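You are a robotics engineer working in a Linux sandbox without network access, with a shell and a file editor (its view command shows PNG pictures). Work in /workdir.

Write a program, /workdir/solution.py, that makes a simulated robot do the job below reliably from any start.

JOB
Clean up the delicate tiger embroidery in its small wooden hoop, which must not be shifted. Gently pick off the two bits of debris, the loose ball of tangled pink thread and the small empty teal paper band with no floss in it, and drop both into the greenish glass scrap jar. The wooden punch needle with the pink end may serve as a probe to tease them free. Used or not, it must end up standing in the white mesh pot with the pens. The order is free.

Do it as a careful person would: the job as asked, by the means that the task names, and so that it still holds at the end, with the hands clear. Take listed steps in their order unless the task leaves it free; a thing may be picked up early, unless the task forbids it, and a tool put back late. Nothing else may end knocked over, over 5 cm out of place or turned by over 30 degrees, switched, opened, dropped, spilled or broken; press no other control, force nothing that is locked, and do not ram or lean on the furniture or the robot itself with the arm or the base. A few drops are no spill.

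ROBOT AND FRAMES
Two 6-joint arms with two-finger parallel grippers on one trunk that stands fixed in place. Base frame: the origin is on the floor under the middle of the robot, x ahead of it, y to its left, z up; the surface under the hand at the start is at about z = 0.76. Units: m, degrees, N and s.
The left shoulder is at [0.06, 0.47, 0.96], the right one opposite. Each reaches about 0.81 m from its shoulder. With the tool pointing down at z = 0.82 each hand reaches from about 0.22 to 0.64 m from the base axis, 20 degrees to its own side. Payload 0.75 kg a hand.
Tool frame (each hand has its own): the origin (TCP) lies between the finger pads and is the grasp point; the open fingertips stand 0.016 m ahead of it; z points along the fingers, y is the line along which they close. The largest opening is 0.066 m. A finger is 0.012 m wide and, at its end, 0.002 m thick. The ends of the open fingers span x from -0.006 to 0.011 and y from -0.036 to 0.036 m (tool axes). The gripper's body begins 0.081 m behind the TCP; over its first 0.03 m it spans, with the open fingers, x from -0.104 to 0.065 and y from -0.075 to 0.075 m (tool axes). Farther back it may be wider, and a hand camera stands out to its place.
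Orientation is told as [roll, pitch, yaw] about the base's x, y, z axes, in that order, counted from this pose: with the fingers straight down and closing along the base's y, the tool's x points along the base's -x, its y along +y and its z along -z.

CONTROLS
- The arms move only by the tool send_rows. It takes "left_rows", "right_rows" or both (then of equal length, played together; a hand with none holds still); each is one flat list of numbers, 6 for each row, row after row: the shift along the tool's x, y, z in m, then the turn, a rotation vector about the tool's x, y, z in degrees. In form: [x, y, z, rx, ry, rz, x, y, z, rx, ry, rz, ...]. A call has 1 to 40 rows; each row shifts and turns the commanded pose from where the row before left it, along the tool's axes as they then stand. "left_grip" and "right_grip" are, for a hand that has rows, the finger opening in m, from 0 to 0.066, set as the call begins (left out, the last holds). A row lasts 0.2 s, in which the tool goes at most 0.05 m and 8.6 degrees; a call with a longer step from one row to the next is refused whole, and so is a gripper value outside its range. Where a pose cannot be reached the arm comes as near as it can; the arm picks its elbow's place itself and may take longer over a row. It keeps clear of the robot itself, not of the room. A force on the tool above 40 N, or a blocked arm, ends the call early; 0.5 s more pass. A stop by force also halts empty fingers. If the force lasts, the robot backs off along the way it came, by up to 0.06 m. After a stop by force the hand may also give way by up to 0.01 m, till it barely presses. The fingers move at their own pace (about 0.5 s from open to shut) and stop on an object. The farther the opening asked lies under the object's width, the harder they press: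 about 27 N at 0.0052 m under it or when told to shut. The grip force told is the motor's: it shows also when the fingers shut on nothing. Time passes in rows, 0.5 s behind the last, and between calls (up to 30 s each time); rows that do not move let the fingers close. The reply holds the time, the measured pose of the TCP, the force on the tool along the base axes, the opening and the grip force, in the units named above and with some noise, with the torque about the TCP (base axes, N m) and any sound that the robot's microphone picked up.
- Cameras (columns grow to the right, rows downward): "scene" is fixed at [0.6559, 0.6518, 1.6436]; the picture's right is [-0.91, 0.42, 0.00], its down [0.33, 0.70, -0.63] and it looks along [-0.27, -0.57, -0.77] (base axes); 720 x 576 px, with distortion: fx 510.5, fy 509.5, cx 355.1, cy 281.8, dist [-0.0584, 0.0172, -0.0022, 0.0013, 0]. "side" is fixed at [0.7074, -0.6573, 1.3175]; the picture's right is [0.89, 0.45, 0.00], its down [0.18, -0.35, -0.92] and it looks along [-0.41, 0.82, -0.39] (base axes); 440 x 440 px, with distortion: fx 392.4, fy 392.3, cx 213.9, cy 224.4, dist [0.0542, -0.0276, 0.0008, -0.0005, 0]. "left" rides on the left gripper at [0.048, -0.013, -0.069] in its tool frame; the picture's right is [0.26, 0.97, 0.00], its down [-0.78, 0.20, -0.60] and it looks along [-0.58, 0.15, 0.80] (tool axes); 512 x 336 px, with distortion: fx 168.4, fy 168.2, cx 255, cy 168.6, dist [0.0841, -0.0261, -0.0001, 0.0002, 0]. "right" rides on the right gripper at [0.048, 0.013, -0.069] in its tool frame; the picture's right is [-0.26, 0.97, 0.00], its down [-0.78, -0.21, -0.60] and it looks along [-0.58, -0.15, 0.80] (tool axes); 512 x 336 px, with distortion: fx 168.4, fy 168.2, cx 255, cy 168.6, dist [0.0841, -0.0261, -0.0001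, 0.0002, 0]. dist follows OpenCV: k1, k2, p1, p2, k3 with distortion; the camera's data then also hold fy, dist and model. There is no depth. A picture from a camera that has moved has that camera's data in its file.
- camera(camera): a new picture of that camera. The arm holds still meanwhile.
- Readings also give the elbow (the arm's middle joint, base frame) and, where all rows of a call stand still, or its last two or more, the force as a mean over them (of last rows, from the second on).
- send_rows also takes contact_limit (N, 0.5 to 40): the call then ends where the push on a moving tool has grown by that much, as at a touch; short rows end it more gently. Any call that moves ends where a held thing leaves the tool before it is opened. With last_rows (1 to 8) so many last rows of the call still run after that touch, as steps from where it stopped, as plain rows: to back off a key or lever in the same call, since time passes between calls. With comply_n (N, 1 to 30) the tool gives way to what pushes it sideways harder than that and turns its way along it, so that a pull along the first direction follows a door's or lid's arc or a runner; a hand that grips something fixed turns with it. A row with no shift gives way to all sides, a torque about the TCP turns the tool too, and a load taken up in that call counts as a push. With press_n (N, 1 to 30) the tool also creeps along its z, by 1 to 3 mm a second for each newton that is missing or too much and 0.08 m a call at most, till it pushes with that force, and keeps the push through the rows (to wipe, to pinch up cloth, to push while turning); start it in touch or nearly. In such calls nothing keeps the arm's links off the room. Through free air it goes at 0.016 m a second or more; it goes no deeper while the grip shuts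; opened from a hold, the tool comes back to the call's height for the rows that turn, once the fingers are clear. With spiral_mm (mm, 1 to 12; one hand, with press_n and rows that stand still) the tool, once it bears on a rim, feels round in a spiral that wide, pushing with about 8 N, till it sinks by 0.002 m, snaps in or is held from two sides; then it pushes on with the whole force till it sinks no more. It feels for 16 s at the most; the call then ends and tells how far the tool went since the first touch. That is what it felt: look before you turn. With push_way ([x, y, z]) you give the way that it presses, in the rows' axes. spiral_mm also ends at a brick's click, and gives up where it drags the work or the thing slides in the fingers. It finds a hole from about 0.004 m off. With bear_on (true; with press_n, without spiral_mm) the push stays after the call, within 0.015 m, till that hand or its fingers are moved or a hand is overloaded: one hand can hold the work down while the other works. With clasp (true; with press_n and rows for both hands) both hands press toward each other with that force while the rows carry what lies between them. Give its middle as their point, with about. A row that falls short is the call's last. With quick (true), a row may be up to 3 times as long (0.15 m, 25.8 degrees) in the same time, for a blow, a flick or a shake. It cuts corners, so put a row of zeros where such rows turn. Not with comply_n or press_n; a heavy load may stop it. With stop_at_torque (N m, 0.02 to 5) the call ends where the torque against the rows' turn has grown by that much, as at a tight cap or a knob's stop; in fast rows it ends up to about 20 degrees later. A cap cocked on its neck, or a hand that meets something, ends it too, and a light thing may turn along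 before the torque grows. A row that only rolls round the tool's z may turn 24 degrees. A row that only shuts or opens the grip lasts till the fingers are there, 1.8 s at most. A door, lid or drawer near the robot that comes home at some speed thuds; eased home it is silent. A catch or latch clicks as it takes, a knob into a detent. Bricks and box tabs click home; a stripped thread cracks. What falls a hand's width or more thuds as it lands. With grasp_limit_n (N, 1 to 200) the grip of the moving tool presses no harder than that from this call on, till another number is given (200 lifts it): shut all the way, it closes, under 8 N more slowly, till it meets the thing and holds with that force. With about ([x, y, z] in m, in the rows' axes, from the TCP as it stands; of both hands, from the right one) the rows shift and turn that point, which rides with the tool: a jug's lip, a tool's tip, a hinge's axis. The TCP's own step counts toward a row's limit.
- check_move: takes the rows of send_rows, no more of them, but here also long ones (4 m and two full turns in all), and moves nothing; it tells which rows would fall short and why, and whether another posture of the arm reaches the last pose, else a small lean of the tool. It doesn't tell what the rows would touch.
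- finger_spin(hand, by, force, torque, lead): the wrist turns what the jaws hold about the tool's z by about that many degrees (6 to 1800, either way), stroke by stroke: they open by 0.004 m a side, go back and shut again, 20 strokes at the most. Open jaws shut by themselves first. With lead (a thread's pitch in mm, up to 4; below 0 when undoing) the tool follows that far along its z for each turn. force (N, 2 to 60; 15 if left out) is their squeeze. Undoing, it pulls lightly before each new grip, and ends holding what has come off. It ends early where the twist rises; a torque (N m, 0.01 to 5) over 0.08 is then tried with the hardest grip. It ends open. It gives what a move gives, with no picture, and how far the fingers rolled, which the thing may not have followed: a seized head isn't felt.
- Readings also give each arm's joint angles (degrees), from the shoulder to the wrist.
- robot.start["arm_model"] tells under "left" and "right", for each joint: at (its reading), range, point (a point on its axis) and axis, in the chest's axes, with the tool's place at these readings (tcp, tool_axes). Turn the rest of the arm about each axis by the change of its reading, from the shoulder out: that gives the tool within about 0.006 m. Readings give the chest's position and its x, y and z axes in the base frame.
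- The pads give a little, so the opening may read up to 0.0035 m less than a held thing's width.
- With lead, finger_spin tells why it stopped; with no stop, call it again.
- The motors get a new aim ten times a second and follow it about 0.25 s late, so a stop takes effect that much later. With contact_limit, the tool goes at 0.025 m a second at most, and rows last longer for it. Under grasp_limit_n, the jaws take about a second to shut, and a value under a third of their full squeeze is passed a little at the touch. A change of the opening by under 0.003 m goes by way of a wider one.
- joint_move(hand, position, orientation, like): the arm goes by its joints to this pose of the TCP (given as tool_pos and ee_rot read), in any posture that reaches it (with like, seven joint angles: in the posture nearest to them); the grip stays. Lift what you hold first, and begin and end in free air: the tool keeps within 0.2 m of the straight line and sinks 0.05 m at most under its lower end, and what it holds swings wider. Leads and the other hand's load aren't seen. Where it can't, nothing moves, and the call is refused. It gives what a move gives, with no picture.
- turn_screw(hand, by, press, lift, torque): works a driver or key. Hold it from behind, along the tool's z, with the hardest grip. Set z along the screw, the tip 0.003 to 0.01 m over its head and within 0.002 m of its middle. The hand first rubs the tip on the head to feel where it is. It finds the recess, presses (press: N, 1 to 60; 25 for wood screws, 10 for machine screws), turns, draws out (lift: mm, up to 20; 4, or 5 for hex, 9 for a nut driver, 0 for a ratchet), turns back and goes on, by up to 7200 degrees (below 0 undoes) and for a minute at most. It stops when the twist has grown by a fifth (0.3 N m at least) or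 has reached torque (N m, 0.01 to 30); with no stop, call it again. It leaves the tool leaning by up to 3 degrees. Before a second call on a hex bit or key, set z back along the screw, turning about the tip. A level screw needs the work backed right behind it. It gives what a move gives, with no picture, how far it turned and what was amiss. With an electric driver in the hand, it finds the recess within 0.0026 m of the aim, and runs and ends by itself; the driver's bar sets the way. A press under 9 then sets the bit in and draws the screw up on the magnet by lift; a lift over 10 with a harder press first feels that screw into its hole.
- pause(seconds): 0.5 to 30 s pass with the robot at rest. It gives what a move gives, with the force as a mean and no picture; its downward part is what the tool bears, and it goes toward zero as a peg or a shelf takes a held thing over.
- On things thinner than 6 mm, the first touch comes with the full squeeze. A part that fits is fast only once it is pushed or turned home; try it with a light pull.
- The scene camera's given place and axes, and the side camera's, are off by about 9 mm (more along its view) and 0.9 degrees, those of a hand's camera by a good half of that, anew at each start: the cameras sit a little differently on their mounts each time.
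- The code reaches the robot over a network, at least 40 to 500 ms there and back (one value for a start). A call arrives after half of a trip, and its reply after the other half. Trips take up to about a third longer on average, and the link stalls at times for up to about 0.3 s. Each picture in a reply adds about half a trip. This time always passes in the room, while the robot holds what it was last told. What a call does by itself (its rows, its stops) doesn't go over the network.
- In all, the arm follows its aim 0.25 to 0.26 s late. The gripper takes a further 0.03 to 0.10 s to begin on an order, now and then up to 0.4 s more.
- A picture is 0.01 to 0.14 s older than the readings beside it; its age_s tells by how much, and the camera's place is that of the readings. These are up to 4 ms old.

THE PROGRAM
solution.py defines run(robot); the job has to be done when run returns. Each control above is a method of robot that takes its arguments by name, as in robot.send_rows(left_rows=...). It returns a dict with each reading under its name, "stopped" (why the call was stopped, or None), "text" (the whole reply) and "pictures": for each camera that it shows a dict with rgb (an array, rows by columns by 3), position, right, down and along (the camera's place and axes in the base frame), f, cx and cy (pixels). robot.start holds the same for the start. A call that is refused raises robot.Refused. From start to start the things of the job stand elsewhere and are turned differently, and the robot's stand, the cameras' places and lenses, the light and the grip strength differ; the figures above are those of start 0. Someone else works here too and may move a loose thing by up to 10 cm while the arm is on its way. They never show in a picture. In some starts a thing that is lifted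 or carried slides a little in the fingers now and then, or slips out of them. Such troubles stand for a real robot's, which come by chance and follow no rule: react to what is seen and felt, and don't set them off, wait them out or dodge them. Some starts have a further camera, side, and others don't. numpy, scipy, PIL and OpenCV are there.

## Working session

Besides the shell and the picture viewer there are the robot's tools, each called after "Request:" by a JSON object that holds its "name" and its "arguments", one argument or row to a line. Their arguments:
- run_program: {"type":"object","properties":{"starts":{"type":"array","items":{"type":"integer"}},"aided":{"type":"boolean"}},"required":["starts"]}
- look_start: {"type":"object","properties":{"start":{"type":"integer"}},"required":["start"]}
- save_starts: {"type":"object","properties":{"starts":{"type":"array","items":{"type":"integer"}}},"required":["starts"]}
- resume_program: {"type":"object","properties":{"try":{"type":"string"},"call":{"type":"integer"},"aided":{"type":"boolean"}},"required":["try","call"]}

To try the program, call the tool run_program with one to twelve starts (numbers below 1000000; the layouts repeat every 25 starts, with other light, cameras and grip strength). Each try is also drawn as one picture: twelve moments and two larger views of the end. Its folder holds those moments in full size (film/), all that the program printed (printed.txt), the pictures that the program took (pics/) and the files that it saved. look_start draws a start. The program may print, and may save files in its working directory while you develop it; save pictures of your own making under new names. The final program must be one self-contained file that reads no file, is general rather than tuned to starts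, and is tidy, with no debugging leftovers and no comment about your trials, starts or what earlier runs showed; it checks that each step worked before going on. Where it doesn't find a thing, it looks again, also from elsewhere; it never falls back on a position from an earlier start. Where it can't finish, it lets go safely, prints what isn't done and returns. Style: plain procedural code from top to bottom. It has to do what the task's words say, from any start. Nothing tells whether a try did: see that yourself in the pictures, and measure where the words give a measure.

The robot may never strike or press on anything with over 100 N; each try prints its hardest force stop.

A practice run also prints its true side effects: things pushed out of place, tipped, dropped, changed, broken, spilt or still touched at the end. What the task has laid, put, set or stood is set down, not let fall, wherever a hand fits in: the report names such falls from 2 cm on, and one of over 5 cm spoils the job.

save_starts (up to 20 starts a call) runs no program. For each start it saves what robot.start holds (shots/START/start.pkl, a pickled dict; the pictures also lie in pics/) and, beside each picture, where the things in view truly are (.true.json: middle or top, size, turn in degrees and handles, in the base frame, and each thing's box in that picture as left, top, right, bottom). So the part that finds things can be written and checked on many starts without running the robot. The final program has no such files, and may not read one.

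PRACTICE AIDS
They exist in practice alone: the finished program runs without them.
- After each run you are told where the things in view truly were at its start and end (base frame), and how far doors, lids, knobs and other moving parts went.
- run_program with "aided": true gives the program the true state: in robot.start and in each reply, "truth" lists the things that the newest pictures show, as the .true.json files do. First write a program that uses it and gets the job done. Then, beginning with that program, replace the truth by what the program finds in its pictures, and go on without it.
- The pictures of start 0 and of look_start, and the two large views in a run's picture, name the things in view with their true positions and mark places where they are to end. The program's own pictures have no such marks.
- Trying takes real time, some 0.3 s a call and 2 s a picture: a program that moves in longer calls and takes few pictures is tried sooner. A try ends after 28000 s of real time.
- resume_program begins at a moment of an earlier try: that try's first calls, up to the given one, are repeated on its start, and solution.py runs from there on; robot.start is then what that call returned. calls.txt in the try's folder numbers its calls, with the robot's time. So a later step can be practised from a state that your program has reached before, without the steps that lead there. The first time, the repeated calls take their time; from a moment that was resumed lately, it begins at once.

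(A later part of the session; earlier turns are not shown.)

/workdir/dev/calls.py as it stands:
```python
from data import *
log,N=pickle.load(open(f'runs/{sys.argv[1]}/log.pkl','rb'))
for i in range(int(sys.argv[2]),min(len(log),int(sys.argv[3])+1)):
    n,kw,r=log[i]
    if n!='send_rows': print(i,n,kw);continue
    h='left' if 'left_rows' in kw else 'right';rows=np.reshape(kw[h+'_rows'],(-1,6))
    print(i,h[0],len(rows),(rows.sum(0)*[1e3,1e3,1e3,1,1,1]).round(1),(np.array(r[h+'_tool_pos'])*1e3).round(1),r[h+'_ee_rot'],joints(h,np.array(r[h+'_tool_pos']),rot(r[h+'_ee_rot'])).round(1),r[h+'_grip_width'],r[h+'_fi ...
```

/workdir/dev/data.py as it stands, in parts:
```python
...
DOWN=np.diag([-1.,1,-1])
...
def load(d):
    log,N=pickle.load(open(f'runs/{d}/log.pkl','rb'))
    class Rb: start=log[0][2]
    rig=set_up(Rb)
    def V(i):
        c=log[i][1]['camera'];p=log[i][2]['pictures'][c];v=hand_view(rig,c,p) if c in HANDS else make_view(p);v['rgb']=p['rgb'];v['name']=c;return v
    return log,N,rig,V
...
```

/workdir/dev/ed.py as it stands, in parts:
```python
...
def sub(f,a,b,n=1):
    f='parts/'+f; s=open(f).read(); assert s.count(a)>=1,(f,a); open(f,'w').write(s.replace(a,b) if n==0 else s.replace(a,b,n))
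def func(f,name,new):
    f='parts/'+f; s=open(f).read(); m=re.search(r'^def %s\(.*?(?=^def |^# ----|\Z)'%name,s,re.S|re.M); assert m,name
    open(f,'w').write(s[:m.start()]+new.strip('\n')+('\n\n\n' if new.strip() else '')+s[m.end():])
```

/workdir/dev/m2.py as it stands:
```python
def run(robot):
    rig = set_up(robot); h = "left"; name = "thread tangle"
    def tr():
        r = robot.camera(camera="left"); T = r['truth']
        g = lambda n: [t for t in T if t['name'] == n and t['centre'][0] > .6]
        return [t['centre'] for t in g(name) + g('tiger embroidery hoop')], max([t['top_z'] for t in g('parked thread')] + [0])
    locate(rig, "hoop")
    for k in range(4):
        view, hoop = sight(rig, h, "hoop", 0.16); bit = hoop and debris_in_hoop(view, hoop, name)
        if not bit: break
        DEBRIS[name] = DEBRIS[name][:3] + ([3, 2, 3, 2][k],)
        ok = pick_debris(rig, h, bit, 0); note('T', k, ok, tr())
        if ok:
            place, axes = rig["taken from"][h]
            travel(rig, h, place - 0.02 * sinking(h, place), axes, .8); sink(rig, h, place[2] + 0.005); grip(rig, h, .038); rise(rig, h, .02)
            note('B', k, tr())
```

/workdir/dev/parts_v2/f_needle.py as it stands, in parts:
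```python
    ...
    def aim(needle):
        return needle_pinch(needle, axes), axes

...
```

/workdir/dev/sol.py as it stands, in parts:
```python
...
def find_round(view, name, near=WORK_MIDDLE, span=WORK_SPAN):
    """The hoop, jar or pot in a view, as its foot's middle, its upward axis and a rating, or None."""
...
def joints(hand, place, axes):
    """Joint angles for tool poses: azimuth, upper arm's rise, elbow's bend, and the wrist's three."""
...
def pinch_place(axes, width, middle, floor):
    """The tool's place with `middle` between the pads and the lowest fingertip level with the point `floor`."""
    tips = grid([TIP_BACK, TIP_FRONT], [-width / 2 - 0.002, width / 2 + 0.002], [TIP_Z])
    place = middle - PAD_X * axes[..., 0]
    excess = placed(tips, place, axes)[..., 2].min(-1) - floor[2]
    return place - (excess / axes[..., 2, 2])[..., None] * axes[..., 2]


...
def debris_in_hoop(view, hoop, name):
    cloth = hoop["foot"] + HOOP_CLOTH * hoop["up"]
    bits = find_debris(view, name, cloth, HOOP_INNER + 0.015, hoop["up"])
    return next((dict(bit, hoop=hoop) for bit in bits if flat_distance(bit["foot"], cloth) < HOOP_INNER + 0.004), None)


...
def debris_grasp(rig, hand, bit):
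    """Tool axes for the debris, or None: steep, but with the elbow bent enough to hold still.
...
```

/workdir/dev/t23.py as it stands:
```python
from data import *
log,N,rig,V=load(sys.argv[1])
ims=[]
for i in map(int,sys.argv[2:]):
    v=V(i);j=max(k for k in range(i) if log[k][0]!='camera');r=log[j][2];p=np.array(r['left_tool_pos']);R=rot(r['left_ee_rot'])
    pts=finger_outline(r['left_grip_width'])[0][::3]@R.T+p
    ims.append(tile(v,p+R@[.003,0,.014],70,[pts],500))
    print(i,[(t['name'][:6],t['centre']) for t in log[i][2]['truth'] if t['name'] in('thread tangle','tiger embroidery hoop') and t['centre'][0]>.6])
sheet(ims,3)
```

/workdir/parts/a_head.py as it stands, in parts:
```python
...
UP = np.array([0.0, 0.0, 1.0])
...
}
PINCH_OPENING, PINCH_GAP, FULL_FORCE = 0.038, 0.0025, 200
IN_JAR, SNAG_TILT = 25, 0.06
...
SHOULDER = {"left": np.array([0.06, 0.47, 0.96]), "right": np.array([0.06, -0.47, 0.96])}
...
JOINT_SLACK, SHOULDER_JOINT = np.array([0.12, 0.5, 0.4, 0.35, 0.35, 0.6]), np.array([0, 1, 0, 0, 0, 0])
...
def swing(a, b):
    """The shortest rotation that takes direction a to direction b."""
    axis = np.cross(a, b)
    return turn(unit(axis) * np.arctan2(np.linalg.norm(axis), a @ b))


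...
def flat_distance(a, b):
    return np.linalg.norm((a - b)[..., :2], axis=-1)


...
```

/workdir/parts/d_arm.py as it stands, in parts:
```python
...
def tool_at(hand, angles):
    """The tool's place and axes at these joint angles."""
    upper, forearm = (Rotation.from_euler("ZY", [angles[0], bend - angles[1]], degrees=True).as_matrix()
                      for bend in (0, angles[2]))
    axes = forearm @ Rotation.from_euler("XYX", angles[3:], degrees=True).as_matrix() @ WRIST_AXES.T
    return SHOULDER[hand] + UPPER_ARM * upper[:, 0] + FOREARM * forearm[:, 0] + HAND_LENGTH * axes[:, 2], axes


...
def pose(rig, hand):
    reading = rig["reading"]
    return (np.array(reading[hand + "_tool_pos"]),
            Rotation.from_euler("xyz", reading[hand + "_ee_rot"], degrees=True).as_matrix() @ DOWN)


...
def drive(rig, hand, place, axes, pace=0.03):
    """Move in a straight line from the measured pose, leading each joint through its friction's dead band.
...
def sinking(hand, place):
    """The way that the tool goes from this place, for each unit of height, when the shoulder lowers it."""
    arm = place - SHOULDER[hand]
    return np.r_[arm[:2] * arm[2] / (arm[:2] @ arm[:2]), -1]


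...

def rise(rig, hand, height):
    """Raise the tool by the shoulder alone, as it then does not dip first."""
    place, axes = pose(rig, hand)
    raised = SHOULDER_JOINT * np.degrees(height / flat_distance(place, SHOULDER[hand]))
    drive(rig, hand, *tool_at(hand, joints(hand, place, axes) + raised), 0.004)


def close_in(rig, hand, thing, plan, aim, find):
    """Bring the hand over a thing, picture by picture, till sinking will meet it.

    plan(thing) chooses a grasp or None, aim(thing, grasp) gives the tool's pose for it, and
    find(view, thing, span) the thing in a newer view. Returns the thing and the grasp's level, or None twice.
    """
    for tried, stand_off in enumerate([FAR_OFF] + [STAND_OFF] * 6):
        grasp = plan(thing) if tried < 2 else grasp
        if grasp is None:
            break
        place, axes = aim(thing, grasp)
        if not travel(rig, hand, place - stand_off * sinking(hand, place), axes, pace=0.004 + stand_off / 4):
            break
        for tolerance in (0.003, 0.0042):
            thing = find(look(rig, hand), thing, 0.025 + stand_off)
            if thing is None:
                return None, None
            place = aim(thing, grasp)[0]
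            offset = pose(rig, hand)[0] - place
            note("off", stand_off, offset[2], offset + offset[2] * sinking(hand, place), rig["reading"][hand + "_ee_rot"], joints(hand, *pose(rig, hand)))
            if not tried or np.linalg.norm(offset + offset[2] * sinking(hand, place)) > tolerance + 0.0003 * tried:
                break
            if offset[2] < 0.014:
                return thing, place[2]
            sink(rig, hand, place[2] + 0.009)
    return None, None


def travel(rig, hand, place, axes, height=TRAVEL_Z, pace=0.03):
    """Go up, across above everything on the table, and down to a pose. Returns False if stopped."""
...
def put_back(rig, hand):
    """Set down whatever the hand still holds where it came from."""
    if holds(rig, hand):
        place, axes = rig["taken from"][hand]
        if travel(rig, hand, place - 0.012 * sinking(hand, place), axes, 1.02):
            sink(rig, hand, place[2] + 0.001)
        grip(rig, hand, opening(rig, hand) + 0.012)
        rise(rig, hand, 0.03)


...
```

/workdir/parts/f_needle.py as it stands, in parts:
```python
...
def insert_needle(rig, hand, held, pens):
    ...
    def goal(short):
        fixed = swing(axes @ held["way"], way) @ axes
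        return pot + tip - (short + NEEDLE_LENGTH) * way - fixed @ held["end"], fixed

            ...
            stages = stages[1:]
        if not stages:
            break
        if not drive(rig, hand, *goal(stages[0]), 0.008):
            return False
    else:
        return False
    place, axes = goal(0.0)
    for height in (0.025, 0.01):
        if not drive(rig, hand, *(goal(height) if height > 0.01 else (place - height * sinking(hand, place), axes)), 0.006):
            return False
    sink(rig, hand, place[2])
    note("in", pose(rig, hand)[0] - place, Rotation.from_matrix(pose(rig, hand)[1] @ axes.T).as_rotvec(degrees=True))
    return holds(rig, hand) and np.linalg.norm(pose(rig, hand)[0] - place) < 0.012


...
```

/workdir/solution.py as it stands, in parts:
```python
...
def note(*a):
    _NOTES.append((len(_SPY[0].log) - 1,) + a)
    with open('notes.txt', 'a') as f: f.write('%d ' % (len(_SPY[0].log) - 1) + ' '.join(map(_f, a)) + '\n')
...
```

```bash
cd /workdir && cut -c1-170 runs/041_start17/notes.txt | head -24; python3 dev/calls.py 041_start17 8 36 | cut -c1-220;  python3 dev/t23.py 041_start17 14 22 33 35 37 39
```

```text
12 off 0.065 0.06256 [-0.0098 -0.0043 0] [3.4 -18.7 -74.1] [-9.969 23.39 31.61 -16.1 70.97 67.4]
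14 off 0.024 0.02188 [0.0011 -0.0002 0] [0.7 -19.4 -65.9] [-9.365 20.75 34.52 -17.26 65.65 62.12]
22 off 0.024 0.008783 [0.0002 0.0006 0] [0 -18.7 -66] [-9.317 20.1 35.55 -17.19 65.03 62.68]
30 eased True 0.000383
30 down thread tangle 0.002883 [-9.305 19.24 35.43 -17.31 65.23 62.65]
31 shut thread tangle 0.001583 0.0178 9.6
33 lift 0.0048 ([0.0039 0.0005 -0.0004] 0.4569 0.6556) 0.0177
35 lift 0.0186 ([0.0039 0.0019 -0.0007] 0.2078 0.7333) 0.0177
37 lift 0.0304 ([0.0038 0.0026 -0.0009] 0.2546 0.8444) 0.0177
39 lift 0.0395 ([0.0038 0.0034 -0.0008] 0.1326 0.8889) 0.0177
41 lift 0.054 ([0.0037 0.0049 -0.001] 0.03091 0.8444) 0.0177
43 lift 0.0622 ([0.0038 0.0056 -0.001] 0.175 0.7889) 0.0177
45 lift 0.0754 ([0.0039 0.0068 -0.0013] 0.1443 0.7111) 0.0177
47 T 0 True (([0.675 0.318 0.881] [0.668 0.303 0.767]) 0.783)
61 B 0 (([0.654 0.319 0.781] [0.668 0.303 0.767]) 0.785)
71 off 0.065 0.06109 [-0.0143 -0.0036 0] [1.4 -15.9 -60.3] [-11.45 23.52 31.61 -11.63 70.61 51.44]
73 off 0.024 0.01989 [0.002 -0.0025 0] [0.6 -15.9 -58.7] [-10.91 19.49 31.61 -12.28 67.08 51.44]
80 off 0.024 0.008219 [0.0032 -0.003 0] [0.3 -15.4 -58.7] [-10.86 18.51 31.8 -12.17 66.49 51.67]
87 eased True 0.0009189
87 down thread tangle 0.003419 [-10.85 17.74 31.61 -12.17 66.83 51.69]
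88 shut thread tangle 0.002819 0.0186 8
90 lift 0.0027 ([-0.0003 -0.0008 -0.0004] 0.1535 0.7) 0.0172
92 lift 0.0145 ([-0.0002 0.0005 -0.0004] 0.03671 0.7667) 0.0172
94 lift 0.0278 ([-0.0004 0.002 -0.0005] 0.134 0.8) 0.0172
8 l 2 [0. 0. 0. 0. 0. 0.] [590.1 334.5 918.6] [0.1, -21.1, -15.0] [-14.3  51.5  69.8  -0.2  50.6   0.8] 0.0379 0.0 [0.9, -0.1, -0.8] 
9 l 5 [-19.9   0.1 -48.2  -0.   -1.    0. ] [588.8 334.8 958.4] [0.1, -20.7, -15.1] [-14.3  53.6  65.3  -0.2  57.6   0.9] 0.0379 0.0 [0.4, -0.3, -8.0] 
10 l 18 [-33.5  14.6  40.5  15.5   1.9  56.2] [635.  315.3 951. ] [3.6, -18.8, -74.2] [-10.   33.9  32.1 -15.4  80.4  64.7] 0.0379 0.0 [-28.4, 4.3, -5.8] 
11 l 9 [22.6 15.8 99.3 -0.2 -0.1 -0.1] [659.5 311.4 849.7] [3.4, -18.7, -74.1] [-10.   23.4  31.6 -16.1  71.   67.4] 0.0379 0.0 [-27.0, 4.3, 1.1] 
12 camera {'camera': 'left'}
13 l 8 [21.1 -0.9 39.   0.3 -0.1 -8.1] [659.1 316.4 808.3] [0.7, -19.4, -65.9] [ -9.4  20.7  34.5 -17.3  65.6  62.1] 0.0379 0.1 [-11.8, 1.6, 2.8] 
14 camera {'camera': 'left'}
15 l 2 [-1.6  0.2 -1.4 -0.1  0.   0.4] [659.  316.6 807.9] [0.7, -19.4, -65.9] [ -9.3  20.8  34.6 -17.3  65.6  62.2] 0.0379 0.0 [8.8, -1.3, 3.7] 
16 l 2 [ 1.4 -0.7  2.7  0.2  0.2 -0.1] [659.  316.5 806.7] [0.8, -19.4, -65.9] [ -9.4  20.7  34.8 -17.3  65.3  62.2] 0.0379 0.0 [7.3, -1.4, 4.0] 
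17 l 2 [ 1.4 -0.7  2.7  0.2  0.2 -0.1] [658.  317.3 804.5] [0.7, -19.2, -66.0] [ -9.3  20.7  35.1 -17.2  65.1  62.4] 0.0379 0.1 [-13.0, 1.9, 2.3] 
18 l 2 [ 1.4 -0.7  2.7  0.2  0.2 -0.1] [657.3 317.5 803.4] [0.6, -19.1, -65.9] [ -9.3  20.7  35.4 -17.1  65.   62.3] 0.0379 0.2 [5.8, -1.2, 5.1] 
19 l 2 [ 1.4 -0.7  2.7  0.2  0.2 -0.1] [656.2 317.4 800.5] [0.3, -19.1, -66.0] [ -9.3  20.5  35.6 -17.4  65.   62.6] 0.0379 0.0 [5.5, -0.7, 5.6] 
20 l 2 [ 1.2 -0.6  2.3  0.2  0.1 -0.1] [655.3 318.3 797.3] [0.2, -18.8, -66.0] [ -9.3  20.3  35.8 -17.2  64.8  62.7] 0.0379 0.1 [-10.5, 2.5, 3.4] 
21 l 2 [ 0.4 -0.2  0.8  0.1  0.  -0. ] [654.9 318.1 795.7] [0.0, -18.7, -66.0] [ -9.3  20.1  35.6 -17.2  65.   62.7] 0.0379 0.0 [-10.3, 2.5, 4.0] 
22 camera {'camera': 'left'}
23 l 2 [ 1.4 -0.7  2.7  0.2  0.2 -0.1] [654.  318.1 792.1] [-0.3, -18.6, -65.8] [ -9.3  19.8  35.7 -17.3  64.9  62.6] 0.0379 0.1 [-19.1, 2.6, 3.9] 
24 l 2 [ 1.2 -0.6  2.3  0.2  0.1 -0.1] [653.  318.6 789. ] [-0.6, -18.3, -65.7] [ -9.3  19.5  35.6 -17.1  65.1  62.5] 0.0379 0.0 [-26.2, 4.5, 2.7] 
25 l 2 [ 0.5 -0.2  0.9  0.1  0.1 -0. ] [652.8 318.3 788.5] [-0.8, -18.3, -65.7] [ -9.3  19.3  35.3 -17.2  65.3  62.6] 0.0379 0.1 [-5.3, 1.0, 2.7] 
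26 l 2 [ 0.4 -0.2  0.7  0.1  0.  -0. ] [652.8 318.3 788.3] [-0.8, -18.3, -65.7] [ -9.3  19.3  35.3 -17.2  65.3  62.6] 0.0379 0.1 [-18.1, 2.4, 3.2] 
27 l 2 [ 0.4 -0.2  0.7  0.1  0.  -0. ] [652.8 318.3 788. ] [-0.7, -18.3, -65.7] [ -9.3  19.3  35.5 -17.2  65.1  62.6] 0.0379 0.1 [6.4, -1.1, 5.3] 
28 l 2 [ 0.4 -0.2  0.7  0.1  0.  -0. ] [652.7 318.2 787.5] [-0.8, -18.3, -65.7] [ -9.3  19.2  35.4 -17.3  65.2  62.6] 0.0379 0.1 [3.3, 0.0, 3.8] 
29 l 2 [ -5.2   2.4 -10.2  -0.8  -0.6   0.3] [652.2 318.2 787.1] [-0.9, -18.3, -65.7] [ -9.3  19.3  35.5 -17.3  65.2  62.7] 0.0379 0.0 [-18.5, 3.5, -1.3] 
30 pause {'seconds': 0.8}
31 l 2 [0. 0. 0. 0. 0. 0.] [651.5 318.3 786. ] [-1.0, -18.1, -65.5] [ -9.4  19.2  35.7 -17.2  65.1  62.4] 0.0178 9.6 [-1.6, 0.0, 1.0] 
32 l 7 [ -9.9   4.7 -19.5  -1.6  -1.1   0.5] [653.9 318.2 790.8] [-0.7, -18.3, -65.6] [ -9.3  19.3  34.8 -17.1  65.7  62.3] 0.0177 3.6 [11.5, -1.9, -6.6] 
33 camera {'camera': 'left'}
34 l 7 [ -5.5   2.6 -10.8  -0.9  -0.6   0.3] [657.7 317.  804.6] [0.4, -19.2, -66.1] [ -9.3  20.5  34.7 -17.3  65.7  62.5] 0.0177 3.6 [25.9, -4.4, -6.6] 
35 camera {'camera': 'left'}
36 l 7 [ -5.5   2.6 -10.7  -0.9  -0.6   0.3] [660.  317.1 816.4] [1.5, -19.7, -66.2] [ -9.3  21.9  35.3 -17.2  65.3  62.3] 0.0177 3.4 [13.6, -1.1, -8.2] 
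14 [('thread', [0.654, 0.32, 0.781]), ('tiger ', [0.664, 0.302, 0.767])]
22 [('thread', [0.654, 0.32, 0.781]), ('tiger ', [0.664, 0.302, 0.767])]
33 [('thread', [0.656, 0.32, 0.787]), ('tiger ', [0.668, 0.303, 0.767])]
35 [('thread', [0.66, 0.319, 0.801]), ('tiger ', [0.668, 0.303, 0.767])]
37 [('thread', [0.662, 0.319, 0.813]), ('tiger ', [0.668, 0.303, 0.767])]
39 [('thread', [0.664, 0.319, 0.822]), ('tiger ', [0.668, 0.303, 0.767])]
```

```bash
cd /workdir && cat > dev/t24.py <<'E'
from data import *
log,N,rig,V=load('041_start17')
for i in (12,14,22,71,73,80):
    v=V(i);h=find_round(v,'hoop',np.array([.66,.302,.756]),.06);b=debris_in_hoop(v,h,'thread tangle')
    ax=debris_grasp(rig,'left',b);t=swing(UP,b['up']);pl=pinch_place(ax,.038,b['foot']+.008*UP,b['foot']+.0025*UP)
    print(i,b['foot'],b['up'],round(h['rating'],2),Rotation.from_matrix(ax@DOWN).as_euler('xyz',degrees=True).round(0),Rotation.from_matrix(t@ax@DOWN).as_euler('xyz',degrees=True).round(0),joints('left',pl,t@ax))
E
python3 dev/t24.py
```

```text
12 [0.652  0.3253 0.7664] [ 0.0159 -0.0794  0.9967] 0.82 [ -0. -24. -66.] [  1. -19. -66.] [ -8.5382  21.8639  41.0059 -18.1502  60.4462  64.9565]
14 [0.6517 0.3202 0.7661] [ 0.018  -0.0754  0.997 ] 0.82 [  0. -24. -67.] [  1. -20. -68.] [ -8.8325  21.0566  39.4799 -18.5596  61.7676  66.1447]
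22 [0.6522 0.3193 0.7663] [ 0.0179 -0.0776  0.9968] 0.73 [  0. -24. -66.] [  1. -20. -66.] [ -9.0877  21.45    40.1982 -18.1091  60.7755  64.297 ]
71 [0.6542 0.3238 0.767 ] [ 0.0251 -0.0788  0.9966] 0.91 [  0. -21. -58.] [  1. -16. -59.] [-10.0758  21.5112  39.5345 -13.1211  60.7279  53.783 ]
73 [0.6545 0.3205 0.7669] [ 0.0228 -0.0758  0.9969] 0.84 [  0. -27. -65.] [  1. -22. -66.] [ -8.0237  22.0111  41.9441 -21.7388  58.9043  67.0561]
80 [0.6542 0.3208 0.767 ] [ 0.0258 -0.0752  0.9968] 0.78 [  0. -27. -66.] [  0. -22. -66.] [ -7.9579  21.8737  41.6406 -21.7942  59.3489  67.2555]
```

```bash
cd /workdir && python3 - <<'E'
import sys; sys.path.insert(0,'dev')
from ed import *
func('d_arm.py','sinking','''def raised(hand, place, axes, height):
    """The pose that the tool comes to from this one when the shoulder alone raises it by this height."""
    angle = np.degrees(height / flat_distance(place, SHOULDER[hand]))
    return tool_at(hand, joints(hand, place, axes) + angle * SHOULDER_JOINT)
''')
func('d_arm.py','rise','''def rise(rig, hand, height):
    """Raise the tool by the shoulder alone, as it then does not dip first."""
    drive(rig, hand, *raised(hand, *pose(rig, hand), height), 0.004)
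''')
sub('d_arm.py','''        place, axes = aim(thing, grasp)
        if not travel(rig, hand, place - stand_off * sinking(hand, place), axes, pace=0.004 + stand_off / 4):
            break
''','''        if not travel(rig, hand, *raised(hand, *aim(thing, grasp), stand_off), pace=0.004 + stand_off / 4):
            break
''')
sub('d_arm.py','''            offset = pose(rig, hand)[0] - place
            note("off", stand_off, offset[2], offset + offset[2] * sinking(hand, place), rig["reading"][hand + "_ee_rot"], joints(hand, *pose(rig, hand)))
            if not tried or np.linalg.norm(offset + offset[2] * sinking(hand, place)) > tolerance + 0.0003 * tried:
                break
            if offset[2] < 0.014:
''','''            height = pose(rig, hand)[0][2] - place[2]
            landing = raised(hand, *pose(rig, hand), -height)[0]
            note("off", stand_off, height, landing - place, rig["reading"][hand + "_ee_rot"], joints(hand, *pose(rig, hand)))
            if not tried or flat_distance(landing, place) > tolerance + 0.0003 * tried:
                break
            if height < 0.014:
''')
sub('d_arm.py','travel(rig, hand, place - 0.012 * sinking(hand, place), axes, 1.02)','travel(rig, hand, *raised(hand, place, axes, 0.012), 1.02)')
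sub('f_needle.py','''    for height in (0.025, 0.01):
        if not drive(rig, hand, *(goal(height) if height > 0.01 else (place - height * sinking(hand, place), axes)), 0.006):
            return False
''','''    if not all(drive(rig, hand, *there, 0.006) for there in (goal(0.025), raised(hand, place, axes, 0.01))):
        return False
''')
sub('../dev/m2.py','place - 0.02 * sinking(h, place), axes, .8','*raised(h, place, axes, .02), .8')
sub('../dev/m2.py','[3, 2, 3, 2][k]','3')
sub('a_head.py','0.038, 0.0025, 200','0.038, 0.0028, 200')
E
grep -n sinking parts/*.py; sh dev/build.sh dev; python3 -c "import ast;ast.parse(open('solution.py').read())"; cat dev/rep.py
```

```text
parts/d_arm.py:148:    """Bring the hand over a thing, picture by picture, till sinking will meet it.
import sys,glob,pickle,numpy as np
np.set_printoptions(suppress=True,linewidth=200,precision=1)
for f in sorted(glob.glob('runs/%s*/log.pkl'%sys.argv[1])):
    log,N=pickle.load(open(f,'rb')); out=[]; lift=[]
    def flush():
        if lift: out.append('lift(tilt %.1f miss %d)'%(max([l[1] for l in lift if l]+[0]),sum(l is None for l in lift))); lift.clear()
    nl=0
    for n in N:
        k=n[1]
        if k=='lift': lift.append(n[3]); continue
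        flush()
        if k=='off': nl+=1
        if k=='shut' and isinstance(n[2],str): out.append('%s[%d] gap %.1f w %.1f'%(n[2].split()[1],nl,n[3]*1e3,n[4]*1e3)); nl=0
        elif k=='shut': out.append('needle[%d] w %.1f'%(nl,n[3]*1e3)); nl=0
        if k=='touch': out.append('TOUCH(%.1f %.1fN %.1f)'%(n[2]*1e3,n[3],n[4]*1e3))
        if k=='high': out.append('HIGH %.1f'%(n[3]*1e3))
        if k=='eased': out.append('e%.1f'%(n[3]*1e3))
        if k=='in jar': out.append('jar:%d'%n[3])
        if k=='hand': out.append('\n     '+n[2])
        if k=='in hand': out.append('held %s slope %.0f'%(n[2]['end'][[0,2]]*1e3,np.degrees(n[2]['way'][2])) if n[2] else 'NOT HELD')
        if k=='plan': out.append('plan %s gap %.1f free %.1f %s'%(n[2][1][:2]*1e3,n[2][2]*1e3,n[2][3]*1e3,n[2][4]) if n[2] else 'NO PLAN')
        if k=='held': out.append('r%.2f'%np.sort(n[2]['rating'])[-2])
        if k=='stage': out.append('st%.0f/%.1f'%(n[3]*1e3,n[4]*1e3))
        if k=='in': out.append('in %s'%(n[2]*1e3))
        if k=='standing': out.append('stand %.2f'%n[2])
        if k=='candidate' and n[3]: out.append('cand %s %s'%(n[2]['foot'][:2]*1e3,n[3]))
    th=''
    if 'truth' in log[0][2]:
        tops=[t['top_z'] for l in log for t in l[2].get('truth',[]) if t['name']=='parked thread']; th='thread top %d'%(max(tops+[0])*1e3-773)
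    print(f[9:-8],th,'|',' '.join(out))
```

Request:
{"name": "run_program", "arguments": {
  "starts": [35,42,46,37,38,39],
  "aided": true
}}

```text
start 35: the program ran to its end; ended at 309 s after 214 calls; force stops 0; side effects: none; picture: runs/042_start35/film.png
truly, at the start (base frame, m): thread tangle middle [0.654, 0.37, 0.781], turned 67.0 degrees; scrap jar middle [0.468, 0.221, 0.803], turned 10.0 degrees; empty skein band middle [0.646, 0.33, 0.775], turned -90.0 degrees; punch needle middle [0.414, 0.02, 0.769], turned -90.0 degrees; pen pot middle [0.35, -0.1, 0.809], turned -90.0 degrees; tiger embroidery hoop middle [0.664, 0.352, 0.767], turned -90.0 degrees; pen middle [0.343, -0.09, 0.823], turned 71.0 degrees; pen middle [0.35, -0.107, 0.823], turned -109.0 degrees; floss cone middle [0.565, -0.22, 0.824], turned -90.0 degrees; practice hoop middle [0.59, -0.048, 0.765], turned -70.0 degrees; thread tangle middle [0.457, 0.234, 0.772], turned 10.0 degrees; thread tangle middle [0.485, 0.224, 0.772], turned 10.0 degrees
truly, at the end (base frame, m): thread tangle middle [0.467, 0.203, 0.775], turned -122.0 degrees; scrap jar middle [0.468, 0.221, 0.803], turned 10.0 degrees; empty skein band middle [0.46, 0.217, 0.769], turned 170.0 degrees; punch needle middle [0.37, -0.112, 0.827], turned -123.0 degrees; pen pot middle [0.35, -0.1, 0.809], turned -90.0 degrees; tiger embroidery hoop middle [0.664, 0.352, 0.766], turned -90.0 degrees; winder crank middle [0.534, -0.43, 0.823], turned to 0.0 degrees (shut 0.0, open 360.0); winder chuck middle [0.565, -0.33, 0.806], turned to 0.0 degrees (shut 0.0, open 360.0); thread tangle middle [0.457, 0.234, 0.772], turned 11.0 degrees; thread tangle middle [0.486, 0.224, 0.772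], turned 9.0 degrees; floss cone middle [0.565, -0.22, 0.824], turned -90.0 degrees; pen middle [0.35, -0.107, 0.823], turned -109.0 degrees; parked thread middle [0.643, 0.395, 0.773]; parked thread middle [0.645, 0.398, 0.773]; linen cloth middle [0.636, 0.384, 0.764]; pen middle [0.343, -0.09, 0.823], turned 71.0 degrees
truly, parts that move: winder crank turns from 0 (shut) to 360 (open) degrees: 0 at the start, 0 to 0 on the way, 0 at the end; winder chuck turns from 0 (shut) to 360 (open) degrees: 0 at the start, 0 to 0 on the way, 0 at the end; hoop thumb screw turns from -360 (shut) to 360 (open) degrees: -0 at the start, -0 to -0 on the way, -0 at the end; practice hoop screw turns from -360 (shut) to 0 (open) degrees: 0 at the start, 0 to 0 on the way, 0 at the end
Done.

start 42: the program ran to its end; ended at 363 s after 211 calls; force stops 0; side effects: none; picture: runs/042_start42/film.png
truly, at the start (base frame, m): thread tangle middle [0.654, 0.32, 0.781], turned 67.0 degrees; scrap jar middle [0.381, 0.154, 0.803], turned -118.0 degrees; empty skein band middle [0.646, 0.279, 0.775], turned -90.0 degrees; punch needle middle [0.414, -0.03, 0.769], turned -90.0 degrees; pen pot middle [0.35, -0.15, 0.809], turned -90.0 degrees; tiger embroidery hoop middle [0.664, 0.301, 0.767], turned -90.0 degrees; pen middle [0.343, -0.14, 0.823], turned 71.0 degrees; pen middle [0.35, -0.157, 0.823], turned -109.0 degrees; thread tangle middle [0.373, 0.139, 0.772], turned -118.0 degrees; thread tangle middle [0.398, 0.155, 0.772], turned -118.0 degrees; practice hoop middle [0.59, -0.098, 0.765], turned -70.0 degrees; floss cone middle [0.565, -0.27, 0.824], turned -90.0 degrees
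truly, at the end (base frame, m): thread tangle middle [0.365, 0.163, 0.775], turned 79.0 degrees; scrap jar middle [0.381, 0.154, 0.803], turned -118.0 degrees; empty skein band middle [0.383, 0.158, 0.774], turned -56.0 degrees; punch needle middle [0.364, -0.157, 0.82], turned -125.0 degrees; pen pot middle [0.35, -0.15, 0.809], turned -90.0 degrees; tiger embroidery hoop middle [0.664, 0.301, 0.766], turned -90.0 degrees; winder crank middle [0.534, -0.48, 0.823], turned to 0.0 degrees (shut 0.0, open 360.0); winder chuck middle [0.565, -0.38, 0.806], turned to 0.0 degrees (shut 0.0, open 360.0); pen middle [0.349, -0.156, 0.823], turned -113.0 degrees; floss cone middle [0.565, -0.27, 0.824], turned -90.0 degrees; pen middle [0.342, -0.14, 0.823], turned 73.0 degrees; thread tangle middle [0.4, 0.154, 0.772], turned -119.0 degrees; thread tangle middle [0.373, 0.138, 0.772], turned -121.0 degrees; linen cloth middle [0.636, 0.334, 0.764]
truly, parts that move: winder chuck turns from 0 (shut) to 360 (open) degrees: 0 at the start, 0 to 0 on the way, 0 at the end; hoop thumb screw turns from -360 (shut) to 360 (open) degrees: -0 at the start, -0 to -0 on the way, -0 at the end; winder crank turns from 0 (shut) to 360 (open) degrees: 0 at the start, 0 to 0 on the way, 0 at the end; practice hoop screw turns from -360 (shut) to 0 (open) degrees: 0 at the start, 0 to 0 on the way, 0 at the end
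Done.

start 46: the program ran to its end; ended at 344 s after 227 calls; force stops 0; side effects: none; picture: runs/042_start46/film.png
truly, at the start (base frame, m): thread tangle middle [0.654, 0.32, 0.781], turned 67.0 degrees; scrap jar middle [0.396, 0.175, 0.803], turned -12.0 degrees; empty skein band middle [0.646, 0.28, 0.775], turned -90.0 degrees; punch needle middle [0.414, -0.03, 0.769], turned -90.0 degrees; pen pot middle [0.35, -0.15, 0.809], turned -90.0 degrees; tiger embroidery hoop middle [0.664, 0.302, 0.767], turned -90.0 degrees; pen middle [0.343, -0.14, 0.823], turned 71.0 degrees; pen middle [0.35, -0.157, 0.823], turned -109.0 degrees; thread tangle middle [0.391, 0.191, 0.772], turned -12.0 degrees; thread tangle middle [0.413, 0.172, 0.772], turned -12.0 degrees; linen cloth middle [0.636, 0.334, 0.764]; practice hoop middle [0.59, -0.098, 0.765], turned -70.0 degrees; floss cone middle [0.565, -0.27, 0.824], turned -90.0 degrees
truly, at the end (base frame, m): thread tangle middle [0.385, 0.159, 0.775], turned -164.0 degrees; scrap jar middle [0.396, 0.175, 0.803], turned -12.0 degrees; empty skein band middle [0.396, 0.178, 0.781], turned -153.0 degrees; punch needle middle [0.371, -0.16, 0.827], turned -134.0 degrees; pen pot middle [0.35, -0.15, 0.809], turned -90.0 degrees; tiger embroidery hoop middle [0.664, 0.302, 0.767], turned -90.0 degrees; winder crank middle [0.534, -0.48, 0.823], turned to 0.0 degrees (shut 0.0, open 360.0); winder chuck middle [0.565, -0.38, 0.806], turned to 0.0 degrees (shut 0.0, open 360.0); pen middle [0.35, -0.157, 0.823], turned -109.0 degrees; floss cone middle [0.565, -0.27, 0.824], turned -90.0 degrees; pen middle [0.343, -0.14, 0.823], turned 71.0 degrees; thread tangle middle [0.391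, 0.191, 0.772], turned -11.0 degrees; thread tangle middle [0.413, 0.172, 0.772], turned -12.0 degrees; linen cloth middle [0.636, 0.334, 0.764]
truly, parts that move: winder crank turns from 0 (shut) to 360 (open) degrees: 0 at the start, 0 to 0 on the way, 0 at the end; winder chuck turns from 0 (shut) to 360 (open) degrees: 0 at the start, 0 to 0 on the way, 0 at the end; hoop thumb screw turns from -360 (shut) to 360 (open) degrees: -0 at the start, -0 to -0 on the way, 0 at the end; practice hoop screw turns from -360 (shut) to 0 (open) degrees: 0 at the start, 0 to 0 on the way, 0 at the end
Done.

start 37: the program ran to its end; ended at 413 s after 241 calls; force stops 0; side effects: none; picture: runs/042_start37/film.png
truly, at the start (base frame, m): thread tangle middle [0.654, 0.37, 0.781], turned 67.0 degrees; scrap jar middle [0.336, 0.198, 0.803], turned -56.0 degrees; empty skein band middle [0.646, 0.33, 0.775], turned -90.0 degrees; punch needle middle [0.414, 0.02, 0.769], turned -90.0 degrees; pen pot middle [0.35, -0.1, 0.809], turned -90.0 degrees; tiger embroidery hoop middle [0.664, 0.352, 0.767], turned -90.0 degrees; pen middle [0.343, -0.09, 0.823], turned 71.0 degrees; pen middle [0.35, -0.107, 0.823], turned -109.0 degrees; thread tangle middle [0.346, 0.184, 0.772], turned -56.0 degrees; thread tangle middle [0.343, 0.213, 0.772], turned -56.0 degrees; floss cone middle [0.565, -0.22, 0.824], turned -90.0 degrees; practice hoop middle [0.59, -0.048, 0.765], turned -70.0 degrees
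truly, at the end (base frame, m): thread tangle middle [0.321, 0.183, 0.775], turned 176.0 degrees; scrap jar middle [0.336, 0.198, 0.803], turned -56.0 degrees; empty skein band middle [0.321, 0.207, 0.767], turned -35.0 degrees; punch needle middle [0.372, -0.104, 0.827], turned -94.0 degrees; pen pot middle [0.35, -0.1, 0.809], turned -90.0 degrees; tiger embroidery hoop middle [0.664, 0.352, 0.767], turned -90.0 degrees; winder crank middle [0.534, -0.43, 0.823], turned to 0.0 degrees (shut 0.0, open 360.0); winder chuck middle [0.565, -0.33, 0.806], turned to 0.0 degrees (shut 0.0, open 360.0); thread tangle middle [0.344, 0.214, 0.772], turned -56.0 degrees; thread tangle middle [0.347, 0.184, 0.772], turned -58.0 degrees; floss cone middle [0.565, -0.22, 0.824], turned -90.0 degrees; parked thread middle [0.635, 0.396, 0.775]; pen middle [0.35, -0.107, 0.823], turned -109.0 degrees; parked thread middle [0.642, 0.396, 0.776]; parked thread middle [0.639, 0.386, 0.774]; linen cloth middle [0.636, 0.384, 0.764]
truly, parts that move: winder crank turns from 0 (shut) to 360 (open) degrees: 0 at the start, 0 to 0 on the way, 0 at the end; winder chuck turns from 0 (shut) to 360 (open) degrees: 0 at the start, 0 to 0 on the way, 0 at the end; hoop thumb screw turns from -360 (shut) to 360 (open) degrees: -0 at the start, -0 to -0 on the way, 0 at the end; practice hoop screw turns from -360 (shut) to 0 (open) degrees: 0 at the start, 0 to 0 on the way, 0 at the end
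Done.

start 38: the program ran to its end; ended at 313 s after 210 calls; force stops 0; side effects: none; picture: runs/042_start38/film.png
truly, at the start (base frame, m): thread tangle middle [0.654, 0.37, 0.781], turned 67.0 degrees; scrap jar middle [0.293, 0.147, 0.803], turned -151.0 degrees; empty skein band middle [0.646, 0.33, 0.775], turned -90.0 degrees; punch needle middle [0.414, 0.02, 0.769], turned -90.0 degrees; pen pot middle [0.35, -0.1, 0.809], turned -90.0 degrees; tiger embroidery hoop middle [0.664, 0.352, 0.767], turned -90.0 degrees; pen middle [0.343, -0.09, 0.823], turned 71.0 degrees; pen middle [0.35, -0.107, 0.823], turned -109.0 degrees; thread tangle middle [0.278, 0.139, 0.772], turned -151.0 degrees; thread tangle middle [0.308, 0.138, 0.772], turned -151.0 degrees; floss cone middle [0.565, -0.22, 0.824], turned -90.0 degrees; practice hoop middle [0.59, -0.048, 0.765], turned -70.0 degrees; parked thread middle [0.645, 0.399, 0.773]; linen cloth middle [0.636, 0.384, 0.764]
truly, at the end (base frame, m): thread tangle middle [0.292, 0.168, 0.776], turned -48.0 degrees; scrap jar middle [0.293, 0.147, 0.803], turned -151.0 degrees; empty skein band middle [0.29, 0.154, 0.77], turned 179.0 degrees; punch needle middle [0.371, -0.113, 0.827], turned -117.0 degrees; pen pot middle [0.35, -0.1, 0.809], turned -90.0 degrees; tiger embroidery hoop middle [0.665, 0.352, 0.767], turned -90.0 degrees; winder crank middle [0.534, -0.43, 0.823], turned to 0.0 degrees (shut 0.0, open 360.0); winder chuck middle [0.565, -0.33, 0.806], turned to 0.0 degrees (shut 0.0, open 360.0); parked thread middle [0.605, 0.368, 0.771]; floss cone middle [0.565, -0.22, 0.824], turned -90.0 degrees; pen middle [0.35, -0.107, 0.823], turned -109.0 degrees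; parked thread middle [0.639, 0.387, 0.773]; parked thread middle [0.645, 0.396, 0.773]; parked thread middle [0.646, 0.399, 0.773]; thread tangle middle [0.308, 0.138, 0.772], turned -151.0 degrees; linen cloth middle [0.637, 0.384, 0.764]
truly, parts that move: winder crank turns from 0 (shut) to 360 (open) degrees: 0 at the start, 0 to 0 on the way, 0 at the end; hoop thumb screw turns from -360 (shut) to 360 (open) degrees: -0 at the start, -0 to -0 on the way, -0 at the end; winder chuck turns from 0 (shut) to 360 (open) degrees: 0 at the start, 0 to 0 on the way, 0 at the end; practice hoop screw turns from -360 (shut) to 0 (open) degrees: 0 at the start, 0 to 0 on the way, 0 at the end
Done.

start 39: the program ran to its end; ended at 380 s after 207 calls; force stops 0; side effects: none; picture: runs/042_start39/film.png
truly, at the start (base frame, m): thread tangle middle [0.654, 0.37, 0.781], turned 67.0 degrees; scrap jar middle [0.487, 0.158, 0.803], turned -29.0 degrees; empty skein band middle [0.646, 0.329, 0.775], turned -90.0 degrees; punch needle middle [0.414, 0.02, 0.769], turned -90.0 degrees; pen pot middle [0.35, -0.1, 0.809], turned -90.0 degrees; tiger embroidery hoop middle [0.664, 0.351, 0.767], turned -90.0 degrees; pen middle [0.343, -0.09, 0.823], turned 71.0 degrees; pen middle [0.35, -0.107, 0.823], turned -109.0 degrees; floss cone middle [0.565, -0.22, 0.824], turned -90.0 degrees; thread tangle middle [0.502, 0.15, 0.772], turned -29.0 degrees; thread tangle middle [0.487, 0.175, 0.772], turned -29.0 degrees; practice hoop middle [0.59, -0.048, 0.765], turned -70.0 degrees
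truly, at the end (base frame, m): thread tangle middle [0.47, 0.147, 0.775], turned 171.0 degrees; scrap jar middle [0.487, 0.158, 0.803], turned -29.0 degrees; empty skein band middle [0.492, 0.157, 0.78], turned -116.0 degrees; punch needle middle [0.369, -0.111, 0.827], turned -123.0 degrees; pen pot middle [0.349, -0.099, 0.809], turned -90.0 degrees; tiger embroidery hoop middle [0.664, 0.351, 0.767], turned -90.0 degrees; winder crank middle [0.534, -0.43, 0.823], turned to 0.0 degrees (shut 0.0, open 360.0); winder chuck middle [0.565, -0.33, 0.806], turned to 0.0 degrees (shut 0.0, open 360.0); floss cone middle [0.565, -0.22, 0.824], turned -90.0 degrees; parked thread middle [0.645, 0.398, 0.773]; pen middle [0.349, -0.106, 0.823], turned -110.0 degrees; linen cloth middle [0.636, 0.384, 0.764]; thread tangle middle [0.487, 0.176, 0.772], turned -28.0 degrees; pen middle [0.342, -0.09, 0.823], turned 72.0 degrees
truly, parts that move: winder crank turns from 0 (shut) to 360 (open) degrees: 0 at the start, 0 to 0 on the way, 0 at the end; winder chuck turns from 0 (shut) to 360 (open) degrees: 0 at the start, 0 to 0 on the way, 0 at the end; hoop thumb screw turns from -360 (shut) to 360 (open) degrees: -0 at the start, -0 to -0 on the way, 0 at the end; practice hoop screw turns from -360 (shut) to 0 (open) degrees: 0 at the start, 0 to 0 on the way, 0 at the end
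Done.
```

```bash
cd /workdir; python3 dev/rep.py 042
```

```text
start35 thread top 17 | e3.5 e-0.8 tangle[3] gap -0.1 w 23.9 lift(tilt 0.3 miss 0) jar:205 e1.8 e0.9 band[3] gap 3.6 w 25.9 lift(tilt 0.3 miss 0) jar:230 
     left e3.0 e0.8 needle[3] w 17.5 held [-6.6 10. ] slope -3 plan [12. -9.] gap 5.1 free 6.3 [-25.   6.] r0.71 st134/6.4 r0.76 st104/1.8 r0.84 st52/2.5 in [-0.5  0.2 -0.8] stand 0.59
start37 thread top 14 | e1.4 e0.5 tangle[3] gap 3.2 w 22.2 lift(tilt 0.2 miss 0) jar:210 e1.0 band[3] gap 4.0 w 25.7 lift(tilt 0.5 miss 0) jar:193 
     left e3.8 e1.6 e1.2 e2.3 e1.3 e1.4 e1.2 e1.0 needle[3] w 17.4 held [-4.2 10.3] slope -0 plan [12. -3.] gap 7.6 free 10.3 [-15.   6.] r0.80 st123/27.5 r0.83 st110/4.5 r0.83 st46/2.3 in [ 0.  -0.2 -2.5] stand 0.71
start38 thread top 13 | e0.0 tangle[3] gap 1.9 w 21.3 lift(tilt 0.6 miss 0) jar:150 e0.9 band[3] gap 4.1 w 25.9 lift(tilt 0.7 miss 0) jar:165 
     left e-1.0 needle[4] w 17.5 held [-6.8  9.7] slope -2 plan [12. -9.] gap 5.1 free 6.7 [-25.   6.] r0.76 st138/8.1 r0.71 st105/1.5 r0.74 st51/2.0 in [-0.1 -1.1  0.9] stand 0.61
start39 thread top 10 | e-1.3 e-0.0 tangle[3] gap 2.8 w 23.5 lift(tilt 0.3 miss 0) jar:92 e-1.0 band[3] gap 1.7 w 26.0 lift(tilt 0.5 miss 0) jar:362 
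     left e0.4 needle[3] w 17.6 held [-7.1 11.8] slope -11 plan [ 9. -9.] gap 3.6 free 2.6 [-20.   6.] r0.69 st138/15.7 r0.70 st102/0.7 r0.81 st50/0.7 in [0.7 0.2 0.7] stand 0.68
start42 thread top 10 | e2.2 e0.6 tangle[3] gap 3.7 w 18.5 lift(tilt 0.6 miss 0) jar:66 e1.0 band[3] gap 3.2 w 25.7 lift(tilt 0.3 miss 0) jar:276 
     right e2.4 e-0.4 needle[3] w 17.5 held [-4.9  8.3] slope -1 plan [12. -3.] gap 7.6 free 8.6 [-15.   6.] r0.34 plan [12. -3.] gap 7.6 free 8.6 [-15.   6.] r0.26 plan [12. -3.] gap 7.6 free 8.6 [-15.   6.] r0.49 st124/24.7 r0.43 st104/7.0 r0.53 st107/3.2 r0.46 st49/1.8 in [0.5 0.3 0.7] stand 0.86
start46 thread top 11 | e1.1 tangle[3] gap 4.1 w 19.3 lift(tilt 0.6 miss 0) jar:244 e1.4 e-0.1 band[3] gap 2.6 w 26.1 lift(tilt 0.3 miss 0) jar:325 
     right e2.1 e0.5 needle[4] w 17.4 held [-7.   8.5] slope -0 plan [12. -6.] gap 6.7 free 8.4 [-15.   6.] r0.74 plan [12. -6.] gap 6.7 free 8.4 [-15.   6.] r0.89 st111/11.8 r0.86 st106/1.7 plan [12. -6.] gap 6.7 free 8.4 [-15.   6.] r0.76 st110/10.2 r0.86 st107/1.7 r0.66 st50/3.8 in [-1.6 -0.8 -0.3] stand 0.84
```

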